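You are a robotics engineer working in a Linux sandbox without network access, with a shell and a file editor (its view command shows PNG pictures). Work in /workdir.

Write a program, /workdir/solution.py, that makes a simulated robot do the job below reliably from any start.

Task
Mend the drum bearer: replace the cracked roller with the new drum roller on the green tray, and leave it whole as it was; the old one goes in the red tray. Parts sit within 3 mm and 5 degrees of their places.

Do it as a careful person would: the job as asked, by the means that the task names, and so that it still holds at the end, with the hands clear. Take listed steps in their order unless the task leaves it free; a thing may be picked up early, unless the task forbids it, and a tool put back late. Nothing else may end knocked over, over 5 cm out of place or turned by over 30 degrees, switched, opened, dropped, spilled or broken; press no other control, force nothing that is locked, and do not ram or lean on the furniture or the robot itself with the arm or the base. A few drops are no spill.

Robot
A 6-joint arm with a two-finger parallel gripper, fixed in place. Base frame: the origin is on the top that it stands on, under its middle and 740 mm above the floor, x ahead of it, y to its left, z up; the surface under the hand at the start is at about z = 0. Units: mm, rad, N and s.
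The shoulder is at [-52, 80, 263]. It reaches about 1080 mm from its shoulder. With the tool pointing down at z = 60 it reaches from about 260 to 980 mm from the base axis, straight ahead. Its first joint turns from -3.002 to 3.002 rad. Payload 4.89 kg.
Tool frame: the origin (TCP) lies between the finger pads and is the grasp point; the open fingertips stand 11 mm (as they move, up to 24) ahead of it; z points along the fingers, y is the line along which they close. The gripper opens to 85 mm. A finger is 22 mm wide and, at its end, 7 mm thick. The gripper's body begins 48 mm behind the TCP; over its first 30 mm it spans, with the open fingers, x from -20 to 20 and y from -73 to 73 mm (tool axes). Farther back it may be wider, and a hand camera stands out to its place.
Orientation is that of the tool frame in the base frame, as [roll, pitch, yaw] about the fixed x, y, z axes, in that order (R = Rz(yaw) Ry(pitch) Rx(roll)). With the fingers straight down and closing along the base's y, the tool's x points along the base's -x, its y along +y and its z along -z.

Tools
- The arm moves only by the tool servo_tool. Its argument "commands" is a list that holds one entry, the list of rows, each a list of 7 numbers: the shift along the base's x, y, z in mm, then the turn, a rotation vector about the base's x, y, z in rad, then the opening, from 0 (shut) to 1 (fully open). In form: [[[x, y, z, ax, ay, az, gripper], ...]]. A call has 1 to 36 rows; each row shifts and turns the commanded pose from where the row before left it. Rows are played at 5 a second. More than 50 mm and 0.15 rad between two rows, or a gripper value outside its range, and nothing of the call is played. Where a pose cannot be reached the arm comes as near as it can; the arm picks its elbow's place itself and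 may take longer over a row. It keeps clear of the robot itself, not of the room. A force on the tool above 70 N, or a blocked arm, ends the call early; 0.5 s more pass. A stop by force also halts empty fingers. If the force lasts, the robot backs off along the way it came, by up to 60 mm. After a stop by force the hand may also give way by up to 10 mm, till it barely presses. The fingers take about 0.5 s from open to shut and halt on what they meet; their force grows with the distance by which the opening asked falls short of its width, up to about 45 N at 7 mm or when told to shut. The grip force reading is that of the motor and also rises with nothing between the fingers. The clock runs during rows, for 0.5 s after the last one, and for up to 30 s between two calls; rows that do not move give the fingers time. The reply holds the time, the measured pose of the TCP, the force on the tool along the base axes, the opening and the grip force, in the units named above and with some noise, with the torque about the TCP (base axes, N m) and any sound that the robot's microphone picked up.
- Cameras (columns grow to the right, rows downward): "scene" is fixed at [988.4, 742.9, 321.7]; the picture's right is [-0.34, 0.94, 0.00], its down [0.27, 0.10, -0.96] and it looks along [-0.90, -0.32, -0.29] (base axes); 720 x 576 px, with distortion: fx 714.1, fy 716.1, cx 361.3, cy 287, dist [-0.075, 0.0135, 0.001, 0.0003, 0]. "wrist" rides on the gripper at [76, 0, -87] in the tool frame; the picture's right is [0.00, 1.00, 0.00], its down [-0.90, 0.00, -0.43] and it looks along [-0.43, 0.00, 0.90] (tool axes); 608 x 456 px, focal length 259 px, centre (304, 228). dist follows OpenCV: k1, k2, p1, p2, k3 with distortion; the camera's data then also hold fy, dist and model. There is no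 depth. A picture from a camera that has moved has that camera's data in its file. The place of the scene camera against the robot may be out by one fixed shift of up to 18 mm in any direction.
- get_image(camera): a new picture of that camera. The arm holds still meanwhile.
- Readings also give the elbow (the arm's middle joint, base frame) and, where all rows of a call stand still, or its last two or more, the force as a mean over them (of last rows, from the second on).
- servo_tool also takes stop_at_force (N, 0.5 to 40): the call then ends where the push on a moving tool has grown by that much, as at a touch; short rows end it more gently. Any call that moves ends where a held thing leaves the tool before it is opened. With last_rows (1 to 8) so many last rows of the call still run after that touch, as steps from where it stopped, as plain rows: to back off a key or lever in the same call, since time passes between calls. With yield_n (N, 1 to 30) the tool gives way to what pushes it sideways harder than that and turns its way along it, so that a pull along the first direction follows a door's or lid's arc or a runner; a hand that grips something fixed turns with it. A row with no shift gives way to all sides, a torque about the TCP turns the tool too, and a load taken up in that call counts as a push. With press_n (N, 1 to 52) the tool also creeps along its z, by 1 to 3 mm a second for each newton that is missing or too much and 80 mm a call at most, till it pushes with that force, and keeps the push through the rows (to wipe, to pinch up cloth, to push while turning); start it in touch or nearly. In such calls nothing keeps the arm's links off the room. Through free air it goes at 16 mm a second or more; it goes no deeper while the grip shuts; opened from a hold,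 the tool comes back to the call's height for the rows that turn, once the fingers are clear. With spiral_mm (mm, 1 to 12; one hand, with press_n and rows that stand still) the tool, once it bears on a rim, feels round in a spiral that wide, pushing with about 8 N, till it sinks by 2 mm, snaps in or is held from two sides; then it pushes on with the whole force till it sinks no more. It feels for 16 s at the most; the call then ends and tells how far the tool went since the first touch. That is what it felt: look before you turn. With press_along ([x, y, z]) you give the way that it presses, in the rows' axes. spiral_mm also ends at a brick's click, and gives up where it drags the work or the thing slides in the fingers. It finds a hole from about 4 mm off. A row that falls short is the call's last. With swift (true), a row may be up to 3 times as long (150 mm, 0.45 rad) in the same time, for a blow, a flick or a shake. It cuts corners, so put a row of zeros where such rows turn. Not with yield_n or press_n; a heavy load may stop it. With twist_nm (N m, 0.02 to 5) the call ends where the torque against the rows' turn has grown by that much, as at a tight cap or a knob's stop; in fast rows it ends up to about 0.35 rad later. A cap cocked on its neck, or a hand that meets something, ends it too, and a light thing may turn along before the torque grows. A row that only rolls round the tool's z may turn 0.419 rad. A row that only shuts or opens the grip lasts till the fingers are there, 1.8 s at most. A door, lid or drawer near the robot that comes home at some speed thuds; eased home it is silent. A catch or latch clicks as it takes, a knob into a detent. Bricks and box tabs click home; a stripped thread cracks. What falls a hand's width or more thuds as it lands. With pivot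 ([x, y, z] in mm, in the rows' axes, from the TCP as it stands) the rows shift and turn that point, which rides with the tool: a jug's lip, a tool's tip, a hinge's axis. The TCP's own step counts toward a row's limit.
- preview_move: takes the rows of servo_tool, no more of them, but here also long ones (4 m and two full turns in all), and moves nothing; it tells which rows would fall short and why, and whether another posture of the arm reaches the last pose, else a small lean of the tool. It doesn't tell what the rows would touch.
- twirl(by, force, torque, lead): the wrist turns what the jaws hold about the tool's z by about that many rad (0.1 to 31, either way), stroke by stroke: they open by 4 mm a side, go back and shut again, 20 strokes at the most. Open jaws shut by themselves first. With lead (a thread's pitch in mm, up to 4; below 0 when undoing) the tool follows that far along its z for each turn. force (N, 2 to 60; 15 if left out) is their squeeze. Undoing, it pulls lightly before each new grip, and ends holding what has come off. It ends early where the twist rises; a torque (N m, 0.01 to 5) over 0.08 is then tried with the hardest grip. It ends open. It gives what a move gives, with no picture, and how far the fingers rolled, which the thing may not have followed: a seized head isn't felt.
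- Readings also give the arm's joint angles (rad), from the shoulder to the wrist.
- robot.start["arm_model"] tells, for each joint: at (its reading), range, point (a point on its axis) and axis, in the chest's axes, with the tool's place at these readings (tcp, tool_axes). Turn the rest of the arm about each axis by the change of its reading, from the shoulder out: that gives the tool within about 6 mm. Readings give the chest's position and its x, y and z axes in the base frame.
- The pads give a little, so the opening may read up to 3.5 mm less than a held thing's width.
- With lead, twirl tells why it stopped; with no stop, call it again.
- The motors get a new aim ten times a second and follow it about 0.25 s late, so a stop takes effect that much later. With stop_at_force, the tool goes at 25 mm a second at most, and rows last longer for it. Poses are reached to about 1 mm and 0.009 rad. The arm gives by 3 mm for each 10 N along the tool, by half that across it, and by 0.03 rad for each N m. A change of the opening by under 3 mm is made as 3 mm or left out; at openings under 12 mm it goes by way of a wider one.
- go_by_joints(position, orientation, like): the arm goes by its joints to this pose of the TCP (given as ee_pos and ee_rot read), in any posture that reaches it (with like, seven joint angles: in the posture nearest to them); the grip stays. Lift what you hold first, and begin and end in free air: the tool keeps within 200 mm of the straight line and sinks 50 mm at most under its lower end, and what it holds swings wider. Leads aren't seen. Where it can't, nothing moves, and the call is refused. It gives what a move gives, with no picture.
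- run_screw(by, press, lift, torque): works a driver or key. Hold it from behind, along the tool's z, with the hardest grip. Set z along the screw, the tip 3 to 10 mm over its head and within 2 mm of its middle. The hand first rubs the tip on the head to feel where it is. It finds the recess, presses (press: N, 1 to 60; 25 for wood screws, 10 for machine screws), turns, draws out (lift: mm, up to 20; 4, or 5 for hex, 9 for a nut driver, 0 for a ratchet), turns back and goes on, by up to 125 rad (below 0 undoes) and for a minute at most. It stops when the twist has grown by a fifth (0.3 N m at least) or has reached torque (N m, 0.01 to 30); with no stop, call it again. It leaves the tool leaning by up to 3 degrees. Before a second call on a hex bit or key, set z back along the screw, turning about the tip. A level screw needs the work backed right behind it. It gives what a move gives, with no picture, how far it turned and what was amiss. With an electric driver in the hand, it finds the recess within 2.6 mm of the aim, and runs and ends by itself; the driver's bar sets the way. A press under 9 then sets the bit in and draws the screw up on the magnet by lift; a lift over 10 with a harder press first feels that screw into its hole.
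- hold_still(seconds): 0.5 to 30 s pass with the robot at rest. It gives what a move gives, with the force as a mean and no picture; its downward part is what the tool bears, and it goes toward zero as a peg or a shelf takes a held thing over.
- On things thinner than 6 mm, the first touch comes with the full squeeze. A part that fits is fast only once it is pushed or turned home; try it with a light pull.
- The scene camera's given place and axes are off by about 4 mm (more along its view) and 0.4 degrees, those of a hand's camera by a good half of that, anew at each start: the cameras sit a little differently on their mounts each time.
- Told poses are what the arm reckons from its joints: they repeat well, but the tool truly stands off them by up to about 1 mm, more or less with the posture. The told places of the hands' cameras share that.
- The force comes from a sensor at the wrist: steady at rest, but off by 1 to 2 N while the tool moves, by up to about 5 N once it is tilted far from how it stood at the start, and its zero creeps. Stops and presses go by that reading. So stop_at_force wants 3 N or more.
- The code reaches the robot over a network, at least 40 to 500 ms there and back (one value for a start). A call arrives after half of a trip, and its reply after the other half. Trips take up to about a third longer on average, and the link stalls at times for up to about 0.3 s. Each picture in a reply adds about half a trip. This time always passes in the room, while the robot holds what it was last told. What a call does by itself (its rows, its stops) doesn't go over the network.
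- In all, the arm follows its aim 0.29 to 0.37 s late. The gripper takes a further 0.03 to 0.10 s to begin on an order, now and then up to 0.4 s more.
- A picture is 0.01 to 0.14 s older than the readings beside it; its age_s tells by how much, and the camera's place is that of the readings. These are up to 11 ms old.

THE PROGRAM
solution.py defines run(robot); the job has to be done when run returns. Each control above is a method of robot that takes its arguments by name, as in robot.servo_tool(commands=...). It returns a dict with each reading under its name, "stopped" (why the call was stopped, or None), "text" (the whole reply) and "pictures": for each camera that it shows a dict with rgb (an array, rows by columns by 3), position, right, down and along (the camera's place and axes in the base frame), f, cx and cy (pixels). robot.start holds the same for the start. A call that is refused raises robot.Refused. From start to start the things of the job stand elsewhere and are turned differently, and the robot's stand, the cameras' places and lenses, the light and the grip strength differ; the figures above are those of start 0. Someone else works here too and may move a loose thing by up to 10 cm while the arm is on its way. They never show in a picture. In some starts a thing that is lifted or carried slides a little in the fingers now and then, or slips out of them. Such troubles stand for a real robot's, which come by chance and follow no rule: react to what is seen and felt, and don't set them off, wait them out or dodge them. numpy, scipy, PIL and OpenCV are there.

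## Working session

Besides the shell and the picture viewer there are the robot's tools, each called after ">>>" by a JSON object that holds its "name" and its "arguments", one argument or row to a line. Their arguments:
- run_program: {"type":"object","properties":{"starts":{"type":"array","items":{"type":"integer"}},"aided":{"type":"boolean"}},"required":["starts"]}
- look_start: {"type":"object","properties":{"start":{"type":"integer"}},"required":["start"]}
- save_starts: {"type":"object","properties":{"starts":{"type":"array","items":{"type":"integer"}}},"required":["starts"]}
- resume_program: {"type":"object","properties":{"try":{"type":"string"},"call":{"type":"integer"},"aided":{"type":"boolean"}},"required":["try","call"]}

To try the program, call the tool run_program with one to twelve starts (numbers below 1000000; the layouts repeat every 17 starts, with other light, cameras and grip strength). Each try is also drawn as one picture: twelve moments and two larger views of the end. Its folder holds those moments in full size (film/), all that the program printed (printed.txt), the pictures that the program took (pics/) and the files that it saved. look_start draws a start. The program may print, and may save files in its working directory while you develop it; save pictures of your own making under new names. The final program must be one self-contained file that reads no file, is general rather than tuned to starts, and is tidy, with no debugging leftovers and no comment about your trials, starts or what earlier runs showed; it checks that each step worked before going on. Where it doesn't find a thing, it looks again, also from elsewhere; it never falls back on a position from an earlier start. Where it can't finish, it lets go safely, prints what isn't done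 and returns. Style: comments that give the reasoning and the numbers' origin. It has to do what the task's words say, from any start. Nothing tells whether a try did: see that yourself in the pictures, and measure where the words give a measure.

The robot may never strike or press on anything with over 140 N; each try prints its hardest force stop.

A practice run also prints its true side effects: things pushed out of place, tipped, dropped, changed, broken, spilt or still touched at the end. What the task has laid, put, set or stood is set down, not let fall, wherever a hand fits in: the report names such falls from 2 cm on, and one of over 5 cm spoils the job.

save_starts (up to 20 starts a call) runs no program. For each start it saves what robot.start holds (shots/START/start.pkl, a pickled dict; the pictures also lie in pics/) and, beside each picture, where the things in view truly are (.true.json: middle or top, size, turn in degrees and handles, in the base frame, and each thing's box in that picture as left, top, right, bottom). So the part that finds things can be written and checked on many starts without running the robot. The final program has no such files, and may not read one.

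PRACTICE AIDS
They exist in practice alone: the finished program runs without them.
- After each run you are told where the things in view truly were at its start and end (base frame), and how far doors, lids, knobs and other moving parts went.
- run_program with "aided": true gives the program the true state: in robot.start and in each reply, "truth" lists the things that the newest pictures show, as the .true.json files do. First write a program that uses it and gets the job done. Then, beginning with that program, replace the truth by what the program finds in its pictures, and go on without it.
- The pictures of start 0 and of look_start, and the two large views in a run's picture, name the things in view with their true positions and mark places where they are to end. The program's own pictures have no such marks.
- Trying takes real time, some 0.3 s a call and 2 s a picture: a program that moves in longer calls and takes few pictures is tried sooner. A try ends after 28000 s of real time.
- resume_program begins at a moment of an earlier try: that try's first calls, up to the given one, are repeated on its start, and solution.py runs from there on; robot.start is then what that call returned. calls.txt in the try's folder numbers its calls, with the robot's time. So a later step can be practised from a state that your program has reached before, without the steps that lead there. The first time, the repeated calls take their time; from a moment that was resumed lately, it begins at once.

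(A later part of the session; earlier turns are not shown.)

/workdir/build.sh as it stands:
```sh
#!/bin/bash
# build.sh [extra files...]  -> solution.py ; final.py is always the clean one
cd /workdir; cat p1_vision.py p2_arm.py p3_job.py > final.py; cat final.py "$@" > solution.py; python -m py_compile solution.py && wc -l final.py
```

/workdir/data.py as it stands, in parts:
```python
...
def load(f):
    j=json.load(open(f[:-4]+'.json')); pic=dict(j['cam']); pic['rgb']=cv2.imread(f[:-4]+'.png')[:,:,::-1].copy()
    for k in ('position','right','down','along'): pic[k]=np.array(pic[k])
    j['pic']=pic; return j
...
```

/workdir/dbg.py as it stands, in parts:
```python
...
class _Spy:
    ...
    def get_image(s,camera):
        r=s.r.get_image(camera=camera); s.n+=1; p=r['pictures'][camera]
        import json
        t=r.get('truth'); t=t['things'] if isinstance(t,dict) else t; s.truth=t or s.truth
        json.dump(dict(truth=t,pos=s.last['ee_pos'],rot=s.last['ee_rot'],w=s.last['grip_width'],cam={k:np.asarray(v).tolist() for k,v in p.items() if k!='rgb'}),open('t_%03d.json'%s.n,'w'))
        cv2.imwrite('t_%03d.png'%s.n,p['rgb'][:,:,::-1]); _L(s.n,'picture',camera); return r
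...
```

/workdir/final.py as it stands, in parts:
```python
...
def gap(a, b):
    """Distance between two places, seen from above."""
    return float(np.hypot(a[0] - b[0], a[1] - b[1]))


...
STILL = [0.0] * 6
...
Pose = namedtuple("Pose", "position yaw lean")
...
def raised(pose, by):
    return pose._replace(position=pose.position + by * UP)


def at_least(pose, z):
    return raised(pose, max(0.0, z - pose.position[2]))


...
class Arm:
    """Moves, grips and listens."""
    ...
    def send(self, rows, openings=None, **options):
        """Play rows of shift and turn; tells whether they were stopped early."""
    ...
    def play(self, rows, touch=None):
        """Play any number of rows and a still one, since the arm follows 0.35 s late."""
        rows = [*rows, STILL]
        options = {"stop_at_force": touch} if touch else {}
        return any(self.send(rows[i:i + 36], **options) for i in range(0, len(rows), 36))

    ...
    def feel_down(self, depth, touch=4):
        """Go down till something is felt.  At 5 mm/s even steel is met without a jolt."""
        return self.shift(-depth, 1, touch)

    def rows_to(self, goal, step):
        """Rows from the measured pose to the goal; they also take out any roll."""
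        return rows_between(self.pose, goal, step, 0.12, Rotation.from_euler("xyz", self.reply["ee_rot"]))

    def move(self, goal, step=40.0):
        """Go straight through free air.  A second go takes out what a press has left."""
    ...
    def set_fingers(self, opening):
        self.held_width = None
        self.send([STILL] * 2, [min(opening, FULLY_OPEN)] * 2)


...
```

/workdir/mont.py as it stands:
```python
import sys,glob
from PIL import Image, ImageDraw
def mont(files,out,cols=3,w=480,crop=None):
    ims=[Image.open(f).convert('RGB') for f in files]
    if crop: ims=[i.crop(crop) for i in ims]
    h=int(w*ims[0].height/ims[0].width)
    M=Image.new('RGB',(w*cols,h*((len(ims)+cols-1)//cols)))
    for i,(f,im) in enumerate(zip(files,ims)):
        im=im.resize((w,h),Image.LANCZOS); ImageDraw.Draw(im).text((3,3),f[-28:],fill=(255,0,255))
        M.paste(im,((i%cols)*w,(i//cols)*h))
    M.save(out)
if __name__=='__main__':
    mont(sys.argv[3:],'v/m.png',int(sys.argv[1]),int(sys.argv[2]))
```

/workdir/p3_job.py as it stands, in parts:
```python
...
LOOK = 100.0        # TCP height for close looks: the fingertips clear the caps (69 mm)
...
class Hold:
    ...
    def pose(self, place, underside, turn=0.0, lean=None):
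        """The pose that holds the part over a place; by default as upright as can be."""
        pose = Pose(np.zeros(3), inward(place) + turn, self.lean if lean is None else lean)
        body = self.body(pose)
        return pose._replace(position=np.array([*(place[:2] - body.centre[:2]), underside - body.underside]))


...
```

```bash
cd /workdir && for s in 17 18 19 20 21 22 23 24 25 26 27 28; do echo == $s; awk '/grasp turn.*thrust collar/{n++; p=1} /grasp turn.*(roller|axle cap)/{p=0} p' runs/027_start$s/log.txt | grep "grasp turn\|slide_on" | grep -v "move<\|ease_down" | sed -E 's/<[a-z_<]*//; s/\[-?3\.1[0-9]*, /[/; s/, /,/g' | cut -c1-135; done; sed -n '/^148 /p' runs/027_start17/log.txt
```

```text
== 17
    grasp turn 0.00 lean 0.00 aside 0 span 28 room 55.5 (0.8s) thrust collar [138.79 464.22  50.6 ] tilt 1.3 under 45.3
    grasp turn 0.00 lean 0.00 aside 0 span 28 room 27.9 (0.7s) thrust collar [273.15 411.83   6.01] tilt 3.0 under 0.3
147 shift 248.4 [138.9,464.5,72.0] [0.005,-1.738] F [0.2,-0.7,0.3] w 27.8 stopped in row 23:
148 set_fingers 249.5 [139.2,464.1,71.6] [0.0,-1.74] F [-13.89,-26.61,64.71] w 44.4 stopped in row 1: the force on the tool passed its 
== 18
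    grasp turn 0.00 lean 0.00 aside 0 span 28 room 64.7 (0.8s) thrust collar [ 319.4  -415.16   50.73] tilt 0.8 under 45.5
    grasp turn 0.00 lean 0.00 aside 0 span 28 room 21.3 (0.7s) thrust collar [ 147.02 -404.79    6.65] tilt 1.3 under 1.3
174 shift 256.6 [319.9,-415.0,82.1] [-0.005,2.13] F [-0.7,0.3,-0.4] w 27.7 stopped in row 13:
175 slide_on 260.5 [318.7,-415.1,72.7] [0.0,2.129] F [-1.6,1.94,5.22] w 27.7 the tool went since the first touch: [-1.0,0.0,-9.4] stopp
176 set_fingers 262.0 [318.7,-415.0,72.7] [0.0,2.129] F [0.18,0.47,-0.64] w 43.6
== 19
    grasp turn 0.00 lean 0.00 aside 0 span 28 room 49.2 (0.7s) thrust collar [ 521.11 -307.79   50.23] tilt 1.5 under 44.9
    grasp turn 0.00 lean 0.00 aside 0 span 28 room 19.3 (0.7s) thrust collar [ 507.12 -471.75    5.32] tilt 2.3 under -0.2
146 shift 242.1 [521.4,-307.9,71.5] [-0.003,2.552] F [-0.2,0.3,0.6] w 27.4 stopped in row 25:
147 set_fingers 243.7 [521.4,-307.9,71.5] [-0.003,2.552] F [-0.15,0.34,0.13] w 43.2
== 20
    grasp turn 0.00 lean 0.00 aside 0 span 28 room 50.8 (0.7s) thrust collar [124.21 461.    50.33] tilt 2.2 under 44.8
    grasp turn 0.00 lean 0.00 aside 0 span 28 room 23.5 (0.7s) thrust collar [130.21 351.69   5.5 ] tilt 2.3 under -0.1
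167 shift 255.4 [123.9,460.9,72.0] [0.002,-1.705] F [-0.6,0.0,0.9] w 28.1 stopped in row 25:
168 set_fingers 256.8 [123.8,460.9,72.0] [0.002,-1.705] F [-0.76,0.07,0.34] w 44.9
== 21
    grasp turn 0.00 lean 0.00 aside 0 span 28 room 67.8 (0.7s) thrust collar [218.73 510.89  49.89] tilt 0.3 under 44.8
    grasp turn 0.00 lean 0.00 aside 0 span 28 room 19.1 (0.7s) thrust collar [257.86 383.87   6.18] tilt 3.2 under 0.4
146 shift 224.8 [219.4,510.9,81.7] [0.002,-1.876] F [-0.6,0.1,0.8] w 26.8 stopped in row 15:
147 slide_on 229.7 [218.6,509.8,71.8] [0.002,-1.874] F [-2.07,-1.49,6.88] w 26.8 the tool went since the first touch: [-0.8,-1.3,-9.7] 
148 set_fingers 231.1 [218.6,509.8,71.8] [0.002,-1.874] F [-0.05,0.12,0.61] w 43.2
== 22
    grasp turn 0.00 lean 0.00 aside 0 span 28 room 62.9 (0.8s) thrust collar [103.45 491.87  50.93] tilt 1.3 under 45.6
    grasp turn -2.00 lean 0.61 aside 0 span 28 room 5.1 (1.1s) thrust collar [154.11 459.92   6.22] tilt 2.7 under 0.6
    grasp turn 0.00 lean 0.00 aside 0 span 28 room 18.4 (0.7s) thrust collar [136.99 370.79   5.66] tilt 0.5 under 0.5
174 shift 284.1 [103.4,493.0,80.8] [0.001,-1.656] F [0.4,1.0,1.2] w 27.6 stopped in row 16:
175 slide_on 287.7 [103.3,492.6,71.6] [0.005,-1.657] F [-0.58,-0.71,6.1] w 27.6 the tool went since the first touch: [0.0,-0.6,-9.4] st
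176 set_fingers 289.6 [103.3,492.6,71.5] [0.005,-1.657] F [-0.09,0.46,0.58] w 43.6
== 23
    grasp turn 0.00 lean 0.00 aside 0 span 28 room 49.0 (0.8s) thrust collar [410.19 -30.18  50.41] tilt 1.6 under 45.0
    grasp turn 0.00 lean 0.00 aside 0 span 28 room 26.9 (0.9s) thrust collar [508.17  -4.49   5.5 ] tilt 1.4 under 0.2
165 shift 268.7 [410.5,-30.3,71.1] [0.002,3.063] F [-0.8,-0.6,0.5] w 27.2 stopped in row 24:
166 set_fingers 270.3 [410.5,-30.3,71.1] [0.002,3.063] F [-0.35,-0.38,0.08] w 43.2
== 24
    grasp turn 0.00 lean 0.00 aside 0 span 28 room 68.1 (0.7s) thrust collar [199.32 504.1   50.22] tilt 0.5 under 45.1
    grasp turn 0.00 lean 0.00 aside 0 span 28 room 19.3 (0.7s) thrust collar [290.53 373.56   6.17] tilt 1.6 under 0.8
148 shift 218.1 [199.0,504.8,81.7] [-0.002,-1.836] F [-0.1,-0.5,0.6] w 27.5 stopped in row 15:
149 slide_on 221.1 [199.0,504.3,72.1] [-0.003,-1.836] F [-0.61,-1.94,5.28] w 27.3 the tool went since the first touch: [-0.2,-0.9,-9.4]
150 set_fingers 222.5 [199.0,504.3,72.0] [-0.004,-1.836] F [-0.97,0.09,0.42] w 43.2
== 25
    grasp turn 0.00 lean 0.00 aside 0 span 28 room 68.2 (0.8s) thrust collar [ 99.66 499.79  50.61] tilt 1.7 under 45.2
    grasp turn 0.00 lean 0.00 aside 0 span 28 room 17.5 (0.8s) thrust collar [261.94 368.82   5.94] tilt 1.3 under 0.6
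149 shift 242.3 [100.1,500.0,81.6] [-0.005,-1.651] F [-0.1,0.1,1.0] w 28.0 stopped in row 15:
150 slide_on 247.2 [100.2,499.0,72.2] [-0.002,-1.651] F [-1.83,-1.27,6.72] w 28.0 the tool went since the first touch: [0.1,-0.9,-9.5] 
151 set_fingers 248.7 [100.2,499.0,72.1] [-0.002,-1.651] F [-0.46,0.15,0.54] w 43.6
== 26
    grasp turn 0.00 lean 0.00 aside 0 span 28 room 50.4 (0.7s) thrust collar [183.72 372.64  50.24] tilt 0.4 under 45.1
    grasp turn 0.00 lean 0.00 aside 0 span 28 room 26.7 (0.8s) thrust collar [306.75 408.3    5.86] tilt 1.9 under 0.4
143 shift 221.6 [183.4,374.1,81.2] [-0.005,-1.887] F [-0.1,-0.1,0.3] w 28.0 stopped in row 15:
144 slide_on 226.0 [183.9,373.0,71.5] [0.0,-1.887] F [-0.91,-1.41,6.14] w 28.0 the tool went since the first touch: [0.2,-1.2,-9.5] sto
145 set_fingers 227.4 [184.0,373.0,71.5] [0.0,-1.887] F [-0.44,0.06,-0.01] w 43.6
== 27
    grasp turn 0.00 lean 0.00 aside 0 span 28 room 50.9 (0.7s) thrust collar [255.64 477.31  50.33] tilt 2.0 under 44.9
    grasp turn 0.00 lean 0.00 aside 0 span 28 room 25.0 (0.6s) thrust collar [360.58 514.26   5.57] tilt 1.7 under 0.1
146 shift 217.3 [255.8,477.3,80.5] [0.004,-1.958] F [-0.3,-0.1,0.2] w 27.1 stopped in row 16:
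147 slide_on 220.6 [255.4,476.6,70.6] [0.003,-1.956] F [-1.12,-1.44,5.34] w 27.1 the tool went since the first touch: [-0.5,-0.4,-9.7] 
148 set_fingers 222.0 [255.4,476.7,70.8] [0.002,-1.956] F [-0.1,0.56,-0.38] w 43.2
== 28
    grasp turn 0.00 lean 0.00 aside 0 span 28 room 63.7 (0.9s) thrust collar [147.42 476.43  50.81] tilt 0.5 under 45.7
    grasp turn 0.00 lean 0.00 aside 0 span 28 room 18.8 (0.8s) thrust collar [170.92 352.09   6.22] tilt 1.1 under 0.9
148 shift 258.5 [146.4,477.1,82.0] [0.0,-1.754] F [0.3,0.6,0.6] w 27.9 stopped in row 15:
149 slide_on 263.0 [146.6,475.7,72.5] [0.0,-1.754] F [-0.08,-1.04,6.59] w 27.9 the tool went since the first touch: [0.3,-1.2,-9.5] sto
150 set_fingers 264.6 [146.6,475.7,72.5] [0.0,-1.754] F [-0.34,1.04,1.2] w 44.1
148 set_fingers<release<slide_on 249.5 [139.2, 464.1, 71.6] [-3.136, 0.0, -1.74] F [-13.89, -26.61, 64.71] w 44.4 stopped in row 1: the force on the tool passed its limit at 498 N (the readings are from after the stop); the commanded pose is now the measured one
```

View /workdir/runs/027_start28/t_144.png

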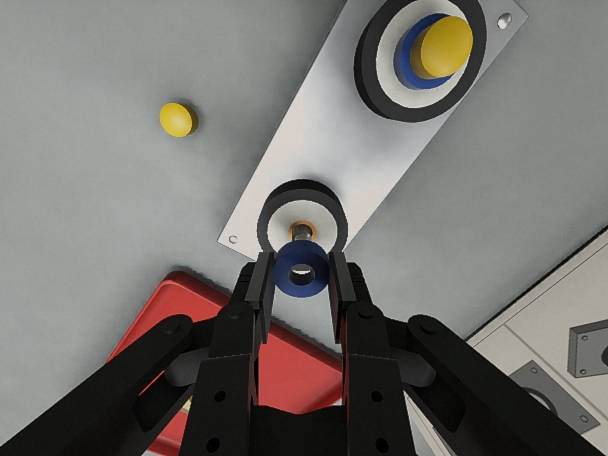

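```bash
cd /workdir && cat > exp3.py <<'EOF'

def run(robot):
    np.set_printoptions(precision=2,suppress=True,linewidth=200)
    arm=Arm(robot); arm.opening=0.0; p0=arm.pose.position; k=[0]
    def rel(tag):
        r=robot.get_image(camera='wrist'); t=r['truth']; t=t['things'] if isinstance(t,dict) else t
        cv2.imwrite('e_%02d.png'%k[0],r['pictures']['wrist']['rgb'][:,:,::-1]); k[0]+=1
        print(tag,arm.reply['time_s'],arm.reply['ee_pos'],arm.reply['wrist_force'],arm.reply['grip_width'],arm.reply['stopped'],arm.reply.get('heard'))
        for x in t:
            if 'centre' in x and gap(x['centre'],p0)<45 and 'bearer' not in x['name']: print('      ',x['name'],x['centre'],x['yaw'],x['tilt'])
    rel('start')
    arm.set_fingers(arm.reply['grip_width']+16); rel('open')
    arm.send([STILL]*3); rel('wait')
    arm.move(at_least(raised(arm.pose,5),LOOK),step=20); rel('up')
    arm.opening=85; arm.send([STILL]*5); rel('wait')
    arm.send([STILL]*10); rel('wait')
EOF
./build.sh exp3.py
```

```text
1380 final.py
```

>>> {"name": "resume_program", "arguments": {
  "try": "027_start28",
  "call": 149,
  "aided": true
}}

```text
start 28: the program ran to its end; ended at 276 s after 11 calls; force stops 0; side effects: none; picture: runs/028_start28/film.png
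truly, at the start (base frame, mm): drum bearer middle [110.0, 436.0, 32.0], turned 48.0 degrees; drum roller middle [73.0, 395.0, 34.0], turned 48.0 degrees; thrust collar middle [73.0, 395.0, 50.0], turned 48.0 degrees; drum roller middle [-95.0, 272.0, 15.0], turned 62.0 degrees; thrust collar middle [147.0, 476.0, 50.0], turned 48.0 degrees; axle cap middle [73.0, 395.0, 62.0], turned 48.0 degrees; axle cap middle [147.0, 476.0, 62.0], turned 48.0 degrees; cracked roller middle [147.0, 476.0, 34.0], turned 48.0 degrees; bearer scrap top [290.0, 675.0, 4.0], turned 41.0 degrees; bearer leaflet middle [-133.0, 635.0, 133.0], turned 47.0 degrees; red tray middle [290.0, 675.0, 10.0], turned 41.0 degrees; green tray middle [-132.0, 246.0, 7.0], turned 62.0 degrees
truly, at the end (base frame, mm): drum bearer middle [110.0, 436.0, 32.0], turned 48.0 degrees; drum roller middle [73.0, 395.0, 34.0], turned 48.0 degrees; thrust collar middle [73.0, 395.0, 50.0], turned 48.0 degrees; drum roller middle [146.0, 477.0, 34.0], turned 22.0 degrees; thrust collar middle [147.0, 476.0, 50.0], turned 47.0 degrees; axle cap middle [73.0, 395.0, 62.0], turned 48.0 degrees; axle cap middle [214.0, 399.0, 7.0], turned 37.0 degrees; cracked roller middle [290.0, 657.0, 15.0], turned 38.0 degrees; bearer scrap top [290.0, 675.0, 4.0], turned 41.0 degrees; red tray middle [290.0, 675.0, 10.0], turned 41.0 degrees; bearer leaflet middle [-133.0, 635.0, 133.0], turned 47.0 degrees; green tray middle [-132.0, 246.0, 7.0], turned 62.0 degrees
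start 263.0 [146.5, 475.8, 72.4] [-0.1, 1.6, 2.4] 27.9 stopped in row 2: it sank and bears again, or is held from two sides; the commanded pose is now the measured one None
       drum roller [146.0, 477.0, 34.0] 22.0 0
       thrust collar [147.0, 476.0, 50.0] 47.0 0
open 265.2 [146.5, 475.9, 72.4] [-0.6, 0.7, 1.1] 44.1 None None
       drum roller [146.0, 477.0, 34.0] 22.0 0
       thrust collar [147.0, 476.0, 50.0] 47.0 0
wait 267.3 [146.5, 475.9, 72.4] [-0.4, 1.1, 1.0] 44.1 None None
       drum roller [146.0, 477.0, 34.0] 22.0 0
       thrust collar [147.0, 476.0, 50.0] 47.0 0
up 269.5 [146.7, 475.7, 99.8] [0.2, 0.4, 0.3] 44.1 None None
       drum roller [146.0, 477.0, 34.0] 22.0 0
       thrust collar [147.0, 476.0, 50.0] 47.0 0
wait 272.2 [146.6, 475.7, 99.6] [0.1, 0.3, 0.2] 85.2 None None
       drum roller [146.0, 477.0, 34.0] 22.0 0
       thrust collar [147.0, 476.0, 50.0] 47.0 0
wait 275.8 [146.6, 475.7, 99.6] [0.3, 0.2, 0.5] 85.2 None None
       drum roller [146.0, 477.0, 34.0] 22.0 0
       thrust collar [147.0, 476.0, 50.0] 47.0 0
```

```bash
cd /workdir && sed -n '/^149 /,/^156 /p' runs/027_start28/log.txt | cut -c1-420; python mont.py 3 500 runs/027_start28/t_154.png runs/027_start28/t_156.png runs/027_start17/t_152.png 2>&1 | tail -1; ls runs/027_start28/film runs/027_start28/t_15*
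```

```text
149 slide_on<bring<mount_part 263.0 [146.6, 475.7, 72.5] [3.142, 0.0, -1.754] F [-0.08, -1.04, 6.59] w 27.9 the tool went since the first touch: [0.3, -1.2, -9.5] stopped in row 2: it sank and bears again, or is held from two sides; the commanded pose is now the measured one
150 set_fingers<release<slide_on 264.6 [146.6, 475.7, 72.5] [3.142, 0.0, -1.754] F [-0.34, 1.04, 1.2] w 44.1
151 move<release<slide_on 266.2 [146.6, 475.7, 99.9] [3.142, 0.0, -1.754] F [-0.1, 1.1, -0.2] w 44.1
153 move<look_from<close_views 269.1 [147.5, 476.2, 99.4] [3.14, 0.0, -0.955] F [-0.1, 0.4, 0.7] w 85.2 heard: thud
154 picture wrist
155 move<look_from<close_views 272.3 [147.7, 475.4, 100.4] [3.141, 0.0, -1.747] F [0.1, 0.2, 0.2] w 85.2
156 picture wrist
runs/027_start28/t_154.json
runs/027_start28/t_154.png
runs/027_start28/t_156.json
runs/027_start28/t_156.png
runs/027_start28/t_159.json
runs/027_start28/t_159.png

runs/027_start28/film:
00_0s.png
01_19s.png
02_42s.png
03_68s.png
04_87s.png
05_114s.png
06_136s.png
07_173s.png
08_212s.png
09_267s.png
10_308s.png
11_369s.png
```

```bash
cd /workdir && python mont.py 2 640 runs/027_start28/film/09_267s.png runs/027_start28/t_154.png; cat > exp4.py <<'EOF'

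def run(robot):
    np.set_printoptions(precision=2,suppress=True,linewidth=200)
    print(robot.start['text'][:900]); t=robot.start.get('truth'); print(t)
    for cam in ('wrist','scene','wrist','scene'):
        r=robot.get_image(camera=cam); t=r['truth']; t=t['things'] if isinstance(t,dict) else t
        print(r.get('time_s'),[(x['centre'],x['yaw'],x['tilt']) for x in t if 'collar' in x['name']])
EOF
./build.sh exp4.py
```

```text
1380 final.py
```

View /workdir/v/m.png

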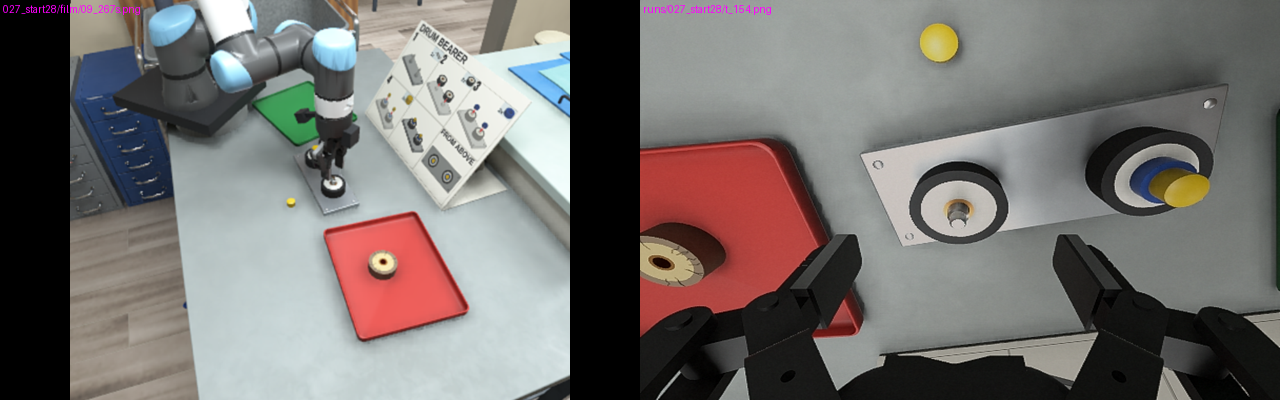

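>>> {"name": "resume_program", "arguments": {
  "try": "027_start28",
  "call": 150,
  "aided": true
}}

```text
start 28: the program ran to its end; ended at 267 s after 4 calls; force stops 0; side effects: bearer collar on the floor; picture: runs/029_start28/film.png
truly, at the start (base frame, mm): drum bearer middle [110.0, 436.0, 32.0], turned 48.0 degrees; drum roller middle [73.0, 395.0, 34.0], turned 48.0 degrees; thrust collar middle [73.0, 395.0, 50.0], turned 48.0 degrees; drum roller middle [-95.0, 272.0, 15.0], turned 62.0 degrees; thrust collar middle [147.0, 476.0, 50.0], turned 48.0 degrees; axle cap middle [73.0, 395.0, 62.0], turned 48.0 degrees; axle cap middle [147.0, 476.0, 62.0], turned 48.0 degrees; cracked roller middle [147.0, 476.0, 34.0], turned 48.0 degrees; bearer scrap top [290.0, 675.0, 4.0], turned 41.0 degrees; bearer leaflet middle [-133.0, 635.0, 133.0], turned 47.0 degrees; red tray middle [290.0, 675.0, 10.0], turned 41.0 degrees; green tray middle [-132.0, 246.0, 7.0], turned 62.0 degrees
truly, at the end (base frame, mm): drum bearer middle [110.0, 436.0, 32.0], turned 48.0 degrees; drum roller middle [73.0, 395.0, 34.0], turned 48.0 degrees; thrust collar middle [73.0, 395.0, 50.0], turned 48.0 degrees; drum roller middle [146.0, 477.0, 34.0], turned 22.0 degrees; thrust collar middle [169.0, -218.0, -724.0], turned -54.0 degrees; axle cap middle [73.0, 395.0, 62.0], turned 48.0 degrees; axle cap middle [214.0, 399.0, 7.0], turned 37.0 degrees; cracked roller middle [290.0, 657.0, 15.0], turned 38.0 degrees; bearer scrap top [290.0, 675.0, 4.0], turned 41.0 degrees; red tray middle [290.0, 675.0, 10.0], turned 41.0 degrees; bearer leaflet middle [-133.0, 635.0, 133.0], turned 47.0 degrees; green tray middle [-132.0, 246.0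, 7.0], turned 62.0 degrees
time_s: 264.6
ee_pos: [146.5, 475.8, 72.4]
ee_rot: [3.142, 0.0, -1.754]
wrist_force: [-0.2, 1.0, 1.3]
mean force: [-0.34, 1.04, 1.2]
wrist_torque: [-0.13, -0.02, 0.0]
grip_width: 44.1
gripper_force: 0.0
joint angles: [1.11, 0.407, 0.0, 2.21, 2.616, 1.571, -0.278]
elbow: [128.1, 154.0, 653.1]
joints allow a turn about the tool's z of: [3.316, -2.793]
chest position: [-0.0, -0.1, 263.1]
chest axes: [[1.0, 0.0, 0.0], [0.0, 1.0, 0.0], [0.0, 0.0, 1.0]]
[{'name': 'drum bearer', 'centre': [110.0, 436.0, 32.0], 'size': [220.0, 90.0, 64.0], 'yaw': 48.0, 'tilt': 0, 'foot_top_z': [0.0, 64.0]}, {'name': 'drum roller', 'centre': [73.0, 395.0, 34.0], 'size': [58.0, 58.0, 22.0], 'yaw': 48.0, 'tilt': 0, 'foot_top_z': [23.0, 45.0]}, {'name': 'thrust collar', 'centre': [73.0, 395.0, 50.0], 'size': [28.0, 28.0, 10.0], 'yaw': 48.0, 'tilt': 0, 'foot_top_z': [45.0, 55.0]}, {'name': 'drum roller', 'centre': [146.0, 477.0, 34.0], 'size': [58.0, 58.0, 22.0], 'yaw': 22.0, 'tilt': 0, 'foot_top_z': [23.0, 45.0]}, {'name': 'thrust collar', 'centre': [140.0, 352.0, 15.0], 'size': [28.0, 28.0, 10.0], 'yaw': 146.0, 'tilt': 117, 'foot_top_z': [-5.0, 35.0]}, {'name': 'axle cap', 'centre': [73.0, 395.0, 62.0], 'size': [20.0, 20.0, 14.0], 'yaw': 48.0, 'tilt': 0, 'foot_top_z': [55.0, 69.0]}, {'name': 'axle cap', 'centre': [214.0, 399.0, 7.0], 'size': [20.0, 20.0, 14.0], 'yaw': 37.0, 'tilt': 0, 'foot_top_z': [0.0, 14.0]}, {'name': 'cracked roller', 'centre': [290.0, 657.0, 15.0], 'size': [58.0, 58.0, 22.0], 'yaw': 38.0, 'tilt': 0, 'foot_top_z': [4.0, 26.0]}, {'name': 'bearer scrap', 'top': [290.0, 675.0, 4.0], 'size': [254.0, 214.0], 'yaw': 41.0}, {'name': 'red tray', 'centre': [290.0, 675.0, 10.0], 'size': [260.0, 220.0, 20.0], 'yaw': 41.0, 'tilt': 0, 'foot_top_z': [0.0, 20.0]},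 {'name': 'bearer leaflet', 'centre': [-133.0, 635.0, 133.0], 'size': [420.0, 193.0, 265.0], 'yaw': 47.0, 'tilt': 0, 'foot_top_z': [0.0, 265.0]}, {'name': 'green tray', 'centre': [-132.0, 246.0, 7.0], 'size': [260.0, 220.0, 14.0], 'yaw': 62.0, 'tilt': 0, 'foot_top_z': [0.0, 14.0]}]
None [([73.0, 395.0, 50.0], 48.0, 0), ([199.0, 302.0, 15.0], 128.0, 101)]
None [([73.0, 395.0, 50.0], 48.0, 0), ([259.0, 211.0, 14.0], 125.0, 90)]
None [([73.0, 395.0, 50.0], 48.0, 0), ([311.0, 137.0, 14.0], 125.0, 90)]
None [([73.0, 395.0, 50.0], 48.0, 0)]
```

```bash
cd /workdir; python - <<'EOF'
import json,glob,numpy as np
for d in sorted(glob.glob('runs/013_*')+glob.glob('runs/006_*')):
    out=[];last=None;tw=None
    for f in sorted(glob.glob(d+'/t_*.json')):
        j=json.load(open(f)); t=j['truth']
        if not t: continue
        cs=[x for x in t if x['name']=='thrust collar']
        if tw is None:
            r=[x for x in t if x['name']=='drum roller' and x['centre'][2]>30]
            if not r: continue
            tw=np.array(r[0]['centre'][:2])
        for x in cs:
            if np.linalg.norm(np.array(x['centre'][:2])-tw)>20:
                s=(int(x['centre'][2]),int(x['yaw']))
                if last is None or abs(s[0]-last[0])>2 or abs(s[1]-last[1])>1: out.append('%s z%d y%d'%(f[-8:-5],*s))
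                last=s
    print(d[5:],' | '.join(out))
EOF
for s in 18 19 20 25; do grep "measure thrust" runs/027_start$s/log.txt | cut -c1-70; echo; done
```

```text
006_start0 003 z50 y41 | 043 z79 y41 | 046 z19 y41 | 050 z5 y41 | 105 z87 y41 | 107 z87 y48 | 112 z72 y48 | 117 z50 y48 | 150 z50 y50
006_start1 003 z50 y-85 | 045 z80 y-85 | 048 z19 y-85 | 052 z5 y-85 | 107 z87 y-85 | 109 z88 y-75 | 114 z72 y-75 | 119 z50 y-75 | 152 z50 y-86
006_start14 003 z50 y-103 | 041 z79 y-103 | 044 z19 y-96 | 048 z5 y-96 | 103 z5 y-100
006_start3 003 z50 y23 | 037 z63 y23
006_start6 003 z50 y-79 | 037 z62 y-79
013_start10 003 z50 y21 | 051 z81 y21 | 053 z81 y16 | 055 z21 y16 | 059 z5 y16 | 129 z81 y16 | 131 z81 y21 | 136 z72 y21 | 138 z50 y21 | 167 z50 y26
013_start11 003 z50 y48 | 051 z81 y48 | 053 z81 y39 | 055 z21 y39 | 059 z5 y39 | 130 z81 y39 | 132 z81 y47 | 137 z72 y47 | 140 z50 y37
013_start12 003 z50 y68 | 051 z81 y68 | 053 z81 y57 | 055 z22 y57 | 059 z5 y57 | 130 z82 y57 | 132 z81 y62 | 137 z73 y62 | 140 z50 y62 | 169 z50 y64
013_start14 003 z50 y-103 | 051 z81 y-103 | 053 z81 y-108 | 055 z21 y-108 | 059 z5 y-108
013_start2 003 z50 y46 | 049 z52 y48 | 051 z82 y48 | 053 z82 y42 | 055 z22 y42 | 059 z5 y42 | 130 z82 y42 | 132 z81 y47 | 137 z73 y47 | 139 z50 y47
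013_start3 003 z50 y23 | 051 z81 y23 | 053 z81 y21 | 055 z22 y21 | 059 z5 y21 | 130 z81 y21 | 132 z81 y23 | 137 z72 y23 | 140 z51 y20 | 169 z50 y35
013_start4 003 z50 y58 | 051 z80 y57 | 053 z80 y47 | 055 z21 y47 | 059 z5 y47 | 129 z81 y47 | 131 z81 y58 | 136 z72 y58 | 139 z50 y58
013_start5 003 z50 y53 | 051 z81 y53 | 053 z81 y44 | 055 z21 y44 | 059 z5 y44 | 130 z81 y44 | 132 z81 y53 | 137 z72 y53 | 139 z50 y53
013_start6 003 z50 y-79
013_start7 003 z50 y84 | 051 z80 y85 | 053 z81 y73 | 055 z21 y73 | 059 z5 y73 | 130 z81 y73 | 132 z81 y85 | 137 z72 y85 | 140 z51 y92
013_start8 003 z50 y88 | 051 z81 y88 | 053 z81 y75 | 055 z21 y75 | 059 z5 y75 | 130 z81 y75 | 132 z81 y87 | 137 z73 y88 | 139 z50 y88
013_start9 003 z50 y-15 | 051 z81 y-16 | 053 z81 y-7 | 055 z22 y-7 | 059 z5 y-7 | 134 z81 y-7 | 136 z81 y-15 | 141 z72 y-15 | 144 z50 y-15
    measure thrust collar [ 319.4  -415.16   50.73] tilt 0.8 under 45.
    measure thrust collar [ 146.98 -405.05    6.27] tilt 2.3 under 0.7
    measure thrust collar [ 147.02 -404.79    6.65] tilt 1.3 under 1.3
    measure thrust collar [ 318.97 -415.19   50.87] tilt 1.8 under 45.

    measure thrust collar [ 521.11 -307.79   50.23] tilt 1.5 under 44.
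    measure thrust collar [ 506.98 -471.82    5.63] tilt 2.0 under 0.2
    measure thrust collar [ 507.12 -471.75    5.32] tilt 2.3 under -0.
    measure thrust collar [ 521.55 -307.68   49.88] tilt 1.1 under 44.

    measure thrust collar [124.21 461.    50.33] tilt 2.2 under 44.8 s
    measure thrust collar [130.17 351.51   6.09] tilt 1.2 under 0.8 s 
    measure thrust collar [130.21 351.69   5.5 ] tilt 2.3 under -0.1 s
    measure thrust collar [124.55 461.2   50.17] tilt 2.5 under 44.6 s

    measure thrust collar [ 99.66 499.79  50.61] tilt 1.7 under 45.2 s
    measure thrust collar [261.9  368.82   5.71] tilt 1.4 under 0.4 s 
    measure thrust collar [261.94 368.82   5.94] tilt 1.3 under 0.6 s 
    measure thrust collar [100.15 499.82  50.48] tilt 2.2 under 44.9 s
```

```bash
cd /workdir && cat > exp5.py <<'EOF'

def run(robot):
    np.set_printoptions(precision=1,suppress=True,linewidth=200)
    arm=Arm(robot); arm.opening=0.0; p0=arm.pose; g=np.random.default_rng(1)
    robot.get_image(camera='wrist')
    def col():
        t=arm.reply['truth']; t=t['things'] if isinstance(t,dict) else t
        c=[x for x in t if 'collar' in x['name'] and gap(x['centre'],p0.position)<30]
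        return (c[0]['centre'][2],c[0]['yaw'],c[0]['tilt']) if c else None
    for i in range(40):
        a=g.uniform(-.3,.3); d=g.integers(-1,2,2)*.7
        goal=Pose(np.array([146.7+d[0],476.4+d[1],74.0]),p0.yaw+a,0.0)
        arm.play(arm.rows_to(goal,2)); arm.feel_down(6,touch=6)
        arm.send([STILL]*3); F=np.array(arm.reply['mean force']); c0=col(); z=arm.pose.position
        arm.set_fingers(44); st=arm.reply['stopped']; c1=col()
        arm.send([STILL]*3); c2=col()
        print(i,z,F,c0,c1,c2,st or '', '<<<<' if c2 is None or abs(c2[1]-c0[1])>1 else '')
        if c2 is None: break
        arm.set_fingers(31); arm.send([STILL]*3,[26,0,0])
EOF
./build.sh exp5.py
```

```text
1380 final.py
```

>>> {"name": "resume_program", "arguments": {
  "try": "027_start28",
  "call": 149,
  "aided": true
}}

```text
start 28: the program ran to its end; ended at 742 s after 281 calls; force stops 0; side effects: bearer collar is still touched; picture: runs/030_start28/film.png
truly, at the start (base frame, mm): drum bearer middle [110.0, 436.0, 32.0], turned 48.0 degrees; drum roller middle [73.0, 395.0, 34.0], turned 48.0 degrees; thrust collar middle [73.0, 395.0, 50.0], turned 48.0 degrees; drum roller middle [-95.0, 272.0, 15.0], turned 62.0 degrees; thrust collar middle [147.0, 476.0, 50.0], turned 48.0 degrees; axle cap middle [73.0, 395.0, 62.0], turned 48.0 degrees; axle cap middle [147.0, 476.0, 62.0], turned 48.0 degrees; cracked roller middle [147.0, 476.0, 34.0], turned 48.0 degrees; bearer scrap top [290.0, 675.0, 4.0], turned 41.0 degrees; bearer leaflet middle [-133.0, 635.0, 133.0], turned 47.0 degrees; red tray middle [290.0, 675.0, 10.0], turned 41.0 degrees; green tray middle [-132.0, 246.0, 7.0], turned 62.0 degrees
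truly, at the end (base frame, mm): drum bearer middle [110.0, 436.0, 32.0], turned 48.0 degrees; drum roller middle [73.0, 395.0, 34.0], turned 48.0 degrees; thrust collar middle [73.0, 395.0, 50.0], turned 48.0 degrees; drum roller middle [147.0, 477.0, 34.0], turned 22.0 degrees; thrust collar middle [147.0, 476.0, 50.0], turned 47.0 degrees; axle cap middle [73.0, 395.0, 62.0], turned 48.0 degrees; axle cap middle [214.0, 399.0, 7.0], turned 37.0 degrees; cracked roller middle [290.0, 657.0, 15.0], turned 38.0 degrees; bearer scrap top [290.0, 675.0, 4.0], turned 41.0 degrees; red tray middle [290.0, 675.0, 10.0], turned 41.0 degrees; bearer leaflet middle [-133.0, 635.0, 133.0], turned 47.0 degrees; green tray middle [-132.0, 246.0, 7.0], turned 62.0 degrees
, 0)  
12 [146.6 477.   73.2] [3.7 5.3 0.8] (50.0, 60.0, 0) (50.0, 60.0, 0) (50.0, 60.0, 0)  
13 [147.  476.7  73.4] [-0.3  0.8  0.6] (50.0, 46.0, 0) (50.0, 46.0, 0) (50.0, 46.0, 0)  
14 [146.7 477.2  73.1] [1.7 0.8 0.6] (50.0, 32.0, 0) (50.0, 32.0, 0) (50.0, 32.0, 0)  
15 [146.1 476.   73.4] [0.3 0.7 0.3] (50.0, 43.0, 0) (50.0, 43.0, 0) (50.0, 43.0, 0)  
16 [146.7 475.9  73.4] [ 2.8 -5.1  1.8] (50.0, 45.0, 0) (50.0, 44.0, 0) (50.0, 44.0, 0)  
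17 [146.8 476.1  73.4] [ 0.2 -6.2  2.2] (50.0, 43.0, 0) (50.0, 43.0, 0) (50.0, 43.0, 0)  
18 [146.7 476.1  73.4] [-0.3  0.7  1. ] (50.0, 24.0, 0) (50.0, 24.0, 0) (50.0, 24.0, 0)  
19 [146.5 475.9  73.4] [0.2 0.2 0.7] (50.0, 38.0, 0) (50.0, 38.0, 0) (50.0, 38.0, 0)  
20 [147.  476.3  73.3] [-1.5 -2.6  1.5] (50.0, 44.0, 0) (50.0, 44.0, 0) (50.0, 44.0, 0)  
21 [147.1 476.1  73.3] [-2.7 -0.1  1.1] (50.0, 43.0, 0) (50.0, 42.0, 0) (50.0, 42.0, 0)  
22 [147.2 476.5  73.5] [-0.8  2.7  0.7] (50.0, 47.0, 0) (50.0, 47.0, 0) (50.0, 47.0, 0)  
23 [146.8 476.6  73.6] [-0.2  0.6  0.8] (50.0, 37.0, 0) (50.0, 37.0, 0) (50.0, 37.0, 0)  
24 [146.8 476.7  73.7] [ 0.1 -0.1  0.1] (50.0, 25.0, 0) (50.0, 25.0, 0) (50.0, 25.0, 0)  
25 [147.  476.8  73.7] [-0.6 -3.3  1.5] (50.0, 43.0, 0) (50.0, 43.0, 0) (50.0, 43.0, 0)  
26 [146.8 476.8  73.8] [-1.3 -2.4  1.6] (50.0, 26.0, 1) (50.0, 26.0, 0) (50.0, 26.0, 0)  
27 [146.9 476.6  73.9] [0.2 1.  0.6] (50.0, 25.0, 0) (50.0, 25.0, 0) (50.0, 25.0, 0)  
28 [147.2 476.7  74. ] [0.2 0.3 0.8] (50.0, 49.0, 1) (50.0, 49.0, 0) (50.0, 49.0, 0)  
29 [146.4 477.1  74. ] [0.4 0.4 0.2] (50.0, 48.0, 0) (50.0, 48.0, 0) (50.0, 48.0, 0)  
30 [147.2 475.9  73.8] [-0.8  2.5  0.4] (50.0, 27.0, 1) (50.0, 27.0, 0) (50.0, 27.0, 0)  
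31 [146.3 476.2  73.7] [ 1.5 -1.6  1. ] (50.0, 41.0, 1) (50.0, 42.0, 0) (50.0, 42.0, 0)  
32 [146.7 476.3  73.7] [0.3 0.4 0.6] (50.0, 47.0, 0) (50.0, 47.0, 0) (50.0, 47.0, 0)  
33 [147.2 476.6  73.9] [-0.5  0.3  1. ] (50.0, 26.0, 0) (50.0, 26.0, 0) (50.0, 26.0, 0)  
34 [147.3 476.5  73.8] [-2.3 -0.9  1.1] (50.0, 46.0, 0) (50.0, 46.0, 0) (50.0, 46.0, 0)  
35 [146.6 476.4  73.9] [0.1 0.5 0.6] (50.0, 22.0, 0) (50.0, 22.0, 0) (50.0, 22.0, 0)  
36 [147.1 476.3  74. ] [-0.5 -0.2  1.1] (50.0, 48.0, 0) (50.0, 48.0, 0) (50.0, 48.0, 0)  
37 [147.1 476.5  74.1] [-0.5  3.1  0.5] (50.0, 37.0, 0) (50.0, 37.0, 0) (50.0, 37.0, 0)  
38 [146.7 476.4  74.2] [ 1.  -2.2  1.1] (50.0, 41.0, 1) (50.0, 41.0, 0) (50.0, 41.0, 0)  
39 [147.4 477.1  74. ] [-0.5  0.2  0.6] (50.0, 47.0, 0) (50.0, 47.0, 0) (50.0, 47.0, 0)
```

```bash
cd /workdir && wc -l p1_vision.py p2_arm.py p3_job.py && cat exp5.py && cat build.sh
```

```text
  527 p1_vision.py
  190 p2_arm.py
  663 p3_job.py
 1380 total

def run(robot):
    np.set_printoptions(precision=1,suppress=True,linewidth=200)
    arm=Arm(robot); arm.opening=0.0; p0=arm.pose; g=np.random.default_rng(1)
    robot.get_image(camera='wrist')
    def col():
        t=arm.reply['truth']; t=t['things'] if isinstance(t,dict) else t
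        c=[x for x in t if 'collar' in x['name'] and gap(x['centre'],p0.position)<30]
        return (c[0]['centre'][2],c[0]['yaw'],c[0]['tilt']) if c else None
    for i in range(40):
        a=g.uniform(-.3,.3); d=g.integers(-1,2,2)*.7
        goal=Pose(np.array([146.7+d[0],476.4+d[1],74.0]),p0.yaw+a,0.0)
        arm.play(arm.rows_to(goal,2)); arm.feel_down(6,touch=6)
        arm.send([STILL]*3); F=np.array(arm.reply['mean force']); c0=col(); z=arm.pose.position
        arm.set_fingers(44); st=arm.reply['stopped']; c1=col()
        arm.send([STILL]*3); c2=col()
        print(i,z,F,c0,c1,c2,st or '', '<<<<' if c2 is None or abs(c2[1]-c0[1])>1 else '')
        if c2 is None: break
        arm.set_fingers(31); arm.send([STILL]*3,[26,0,0])
#!/bin/bash
# build.sh [extra files...]  -> solution.py ; final.py is always the clean one
cd /workdir; cat p1_vision.py p2_arm.py p3_job.py > final.py; cat final.py "$@" > solution.py; python -m py_compile solution.py && wc -l final.py
```

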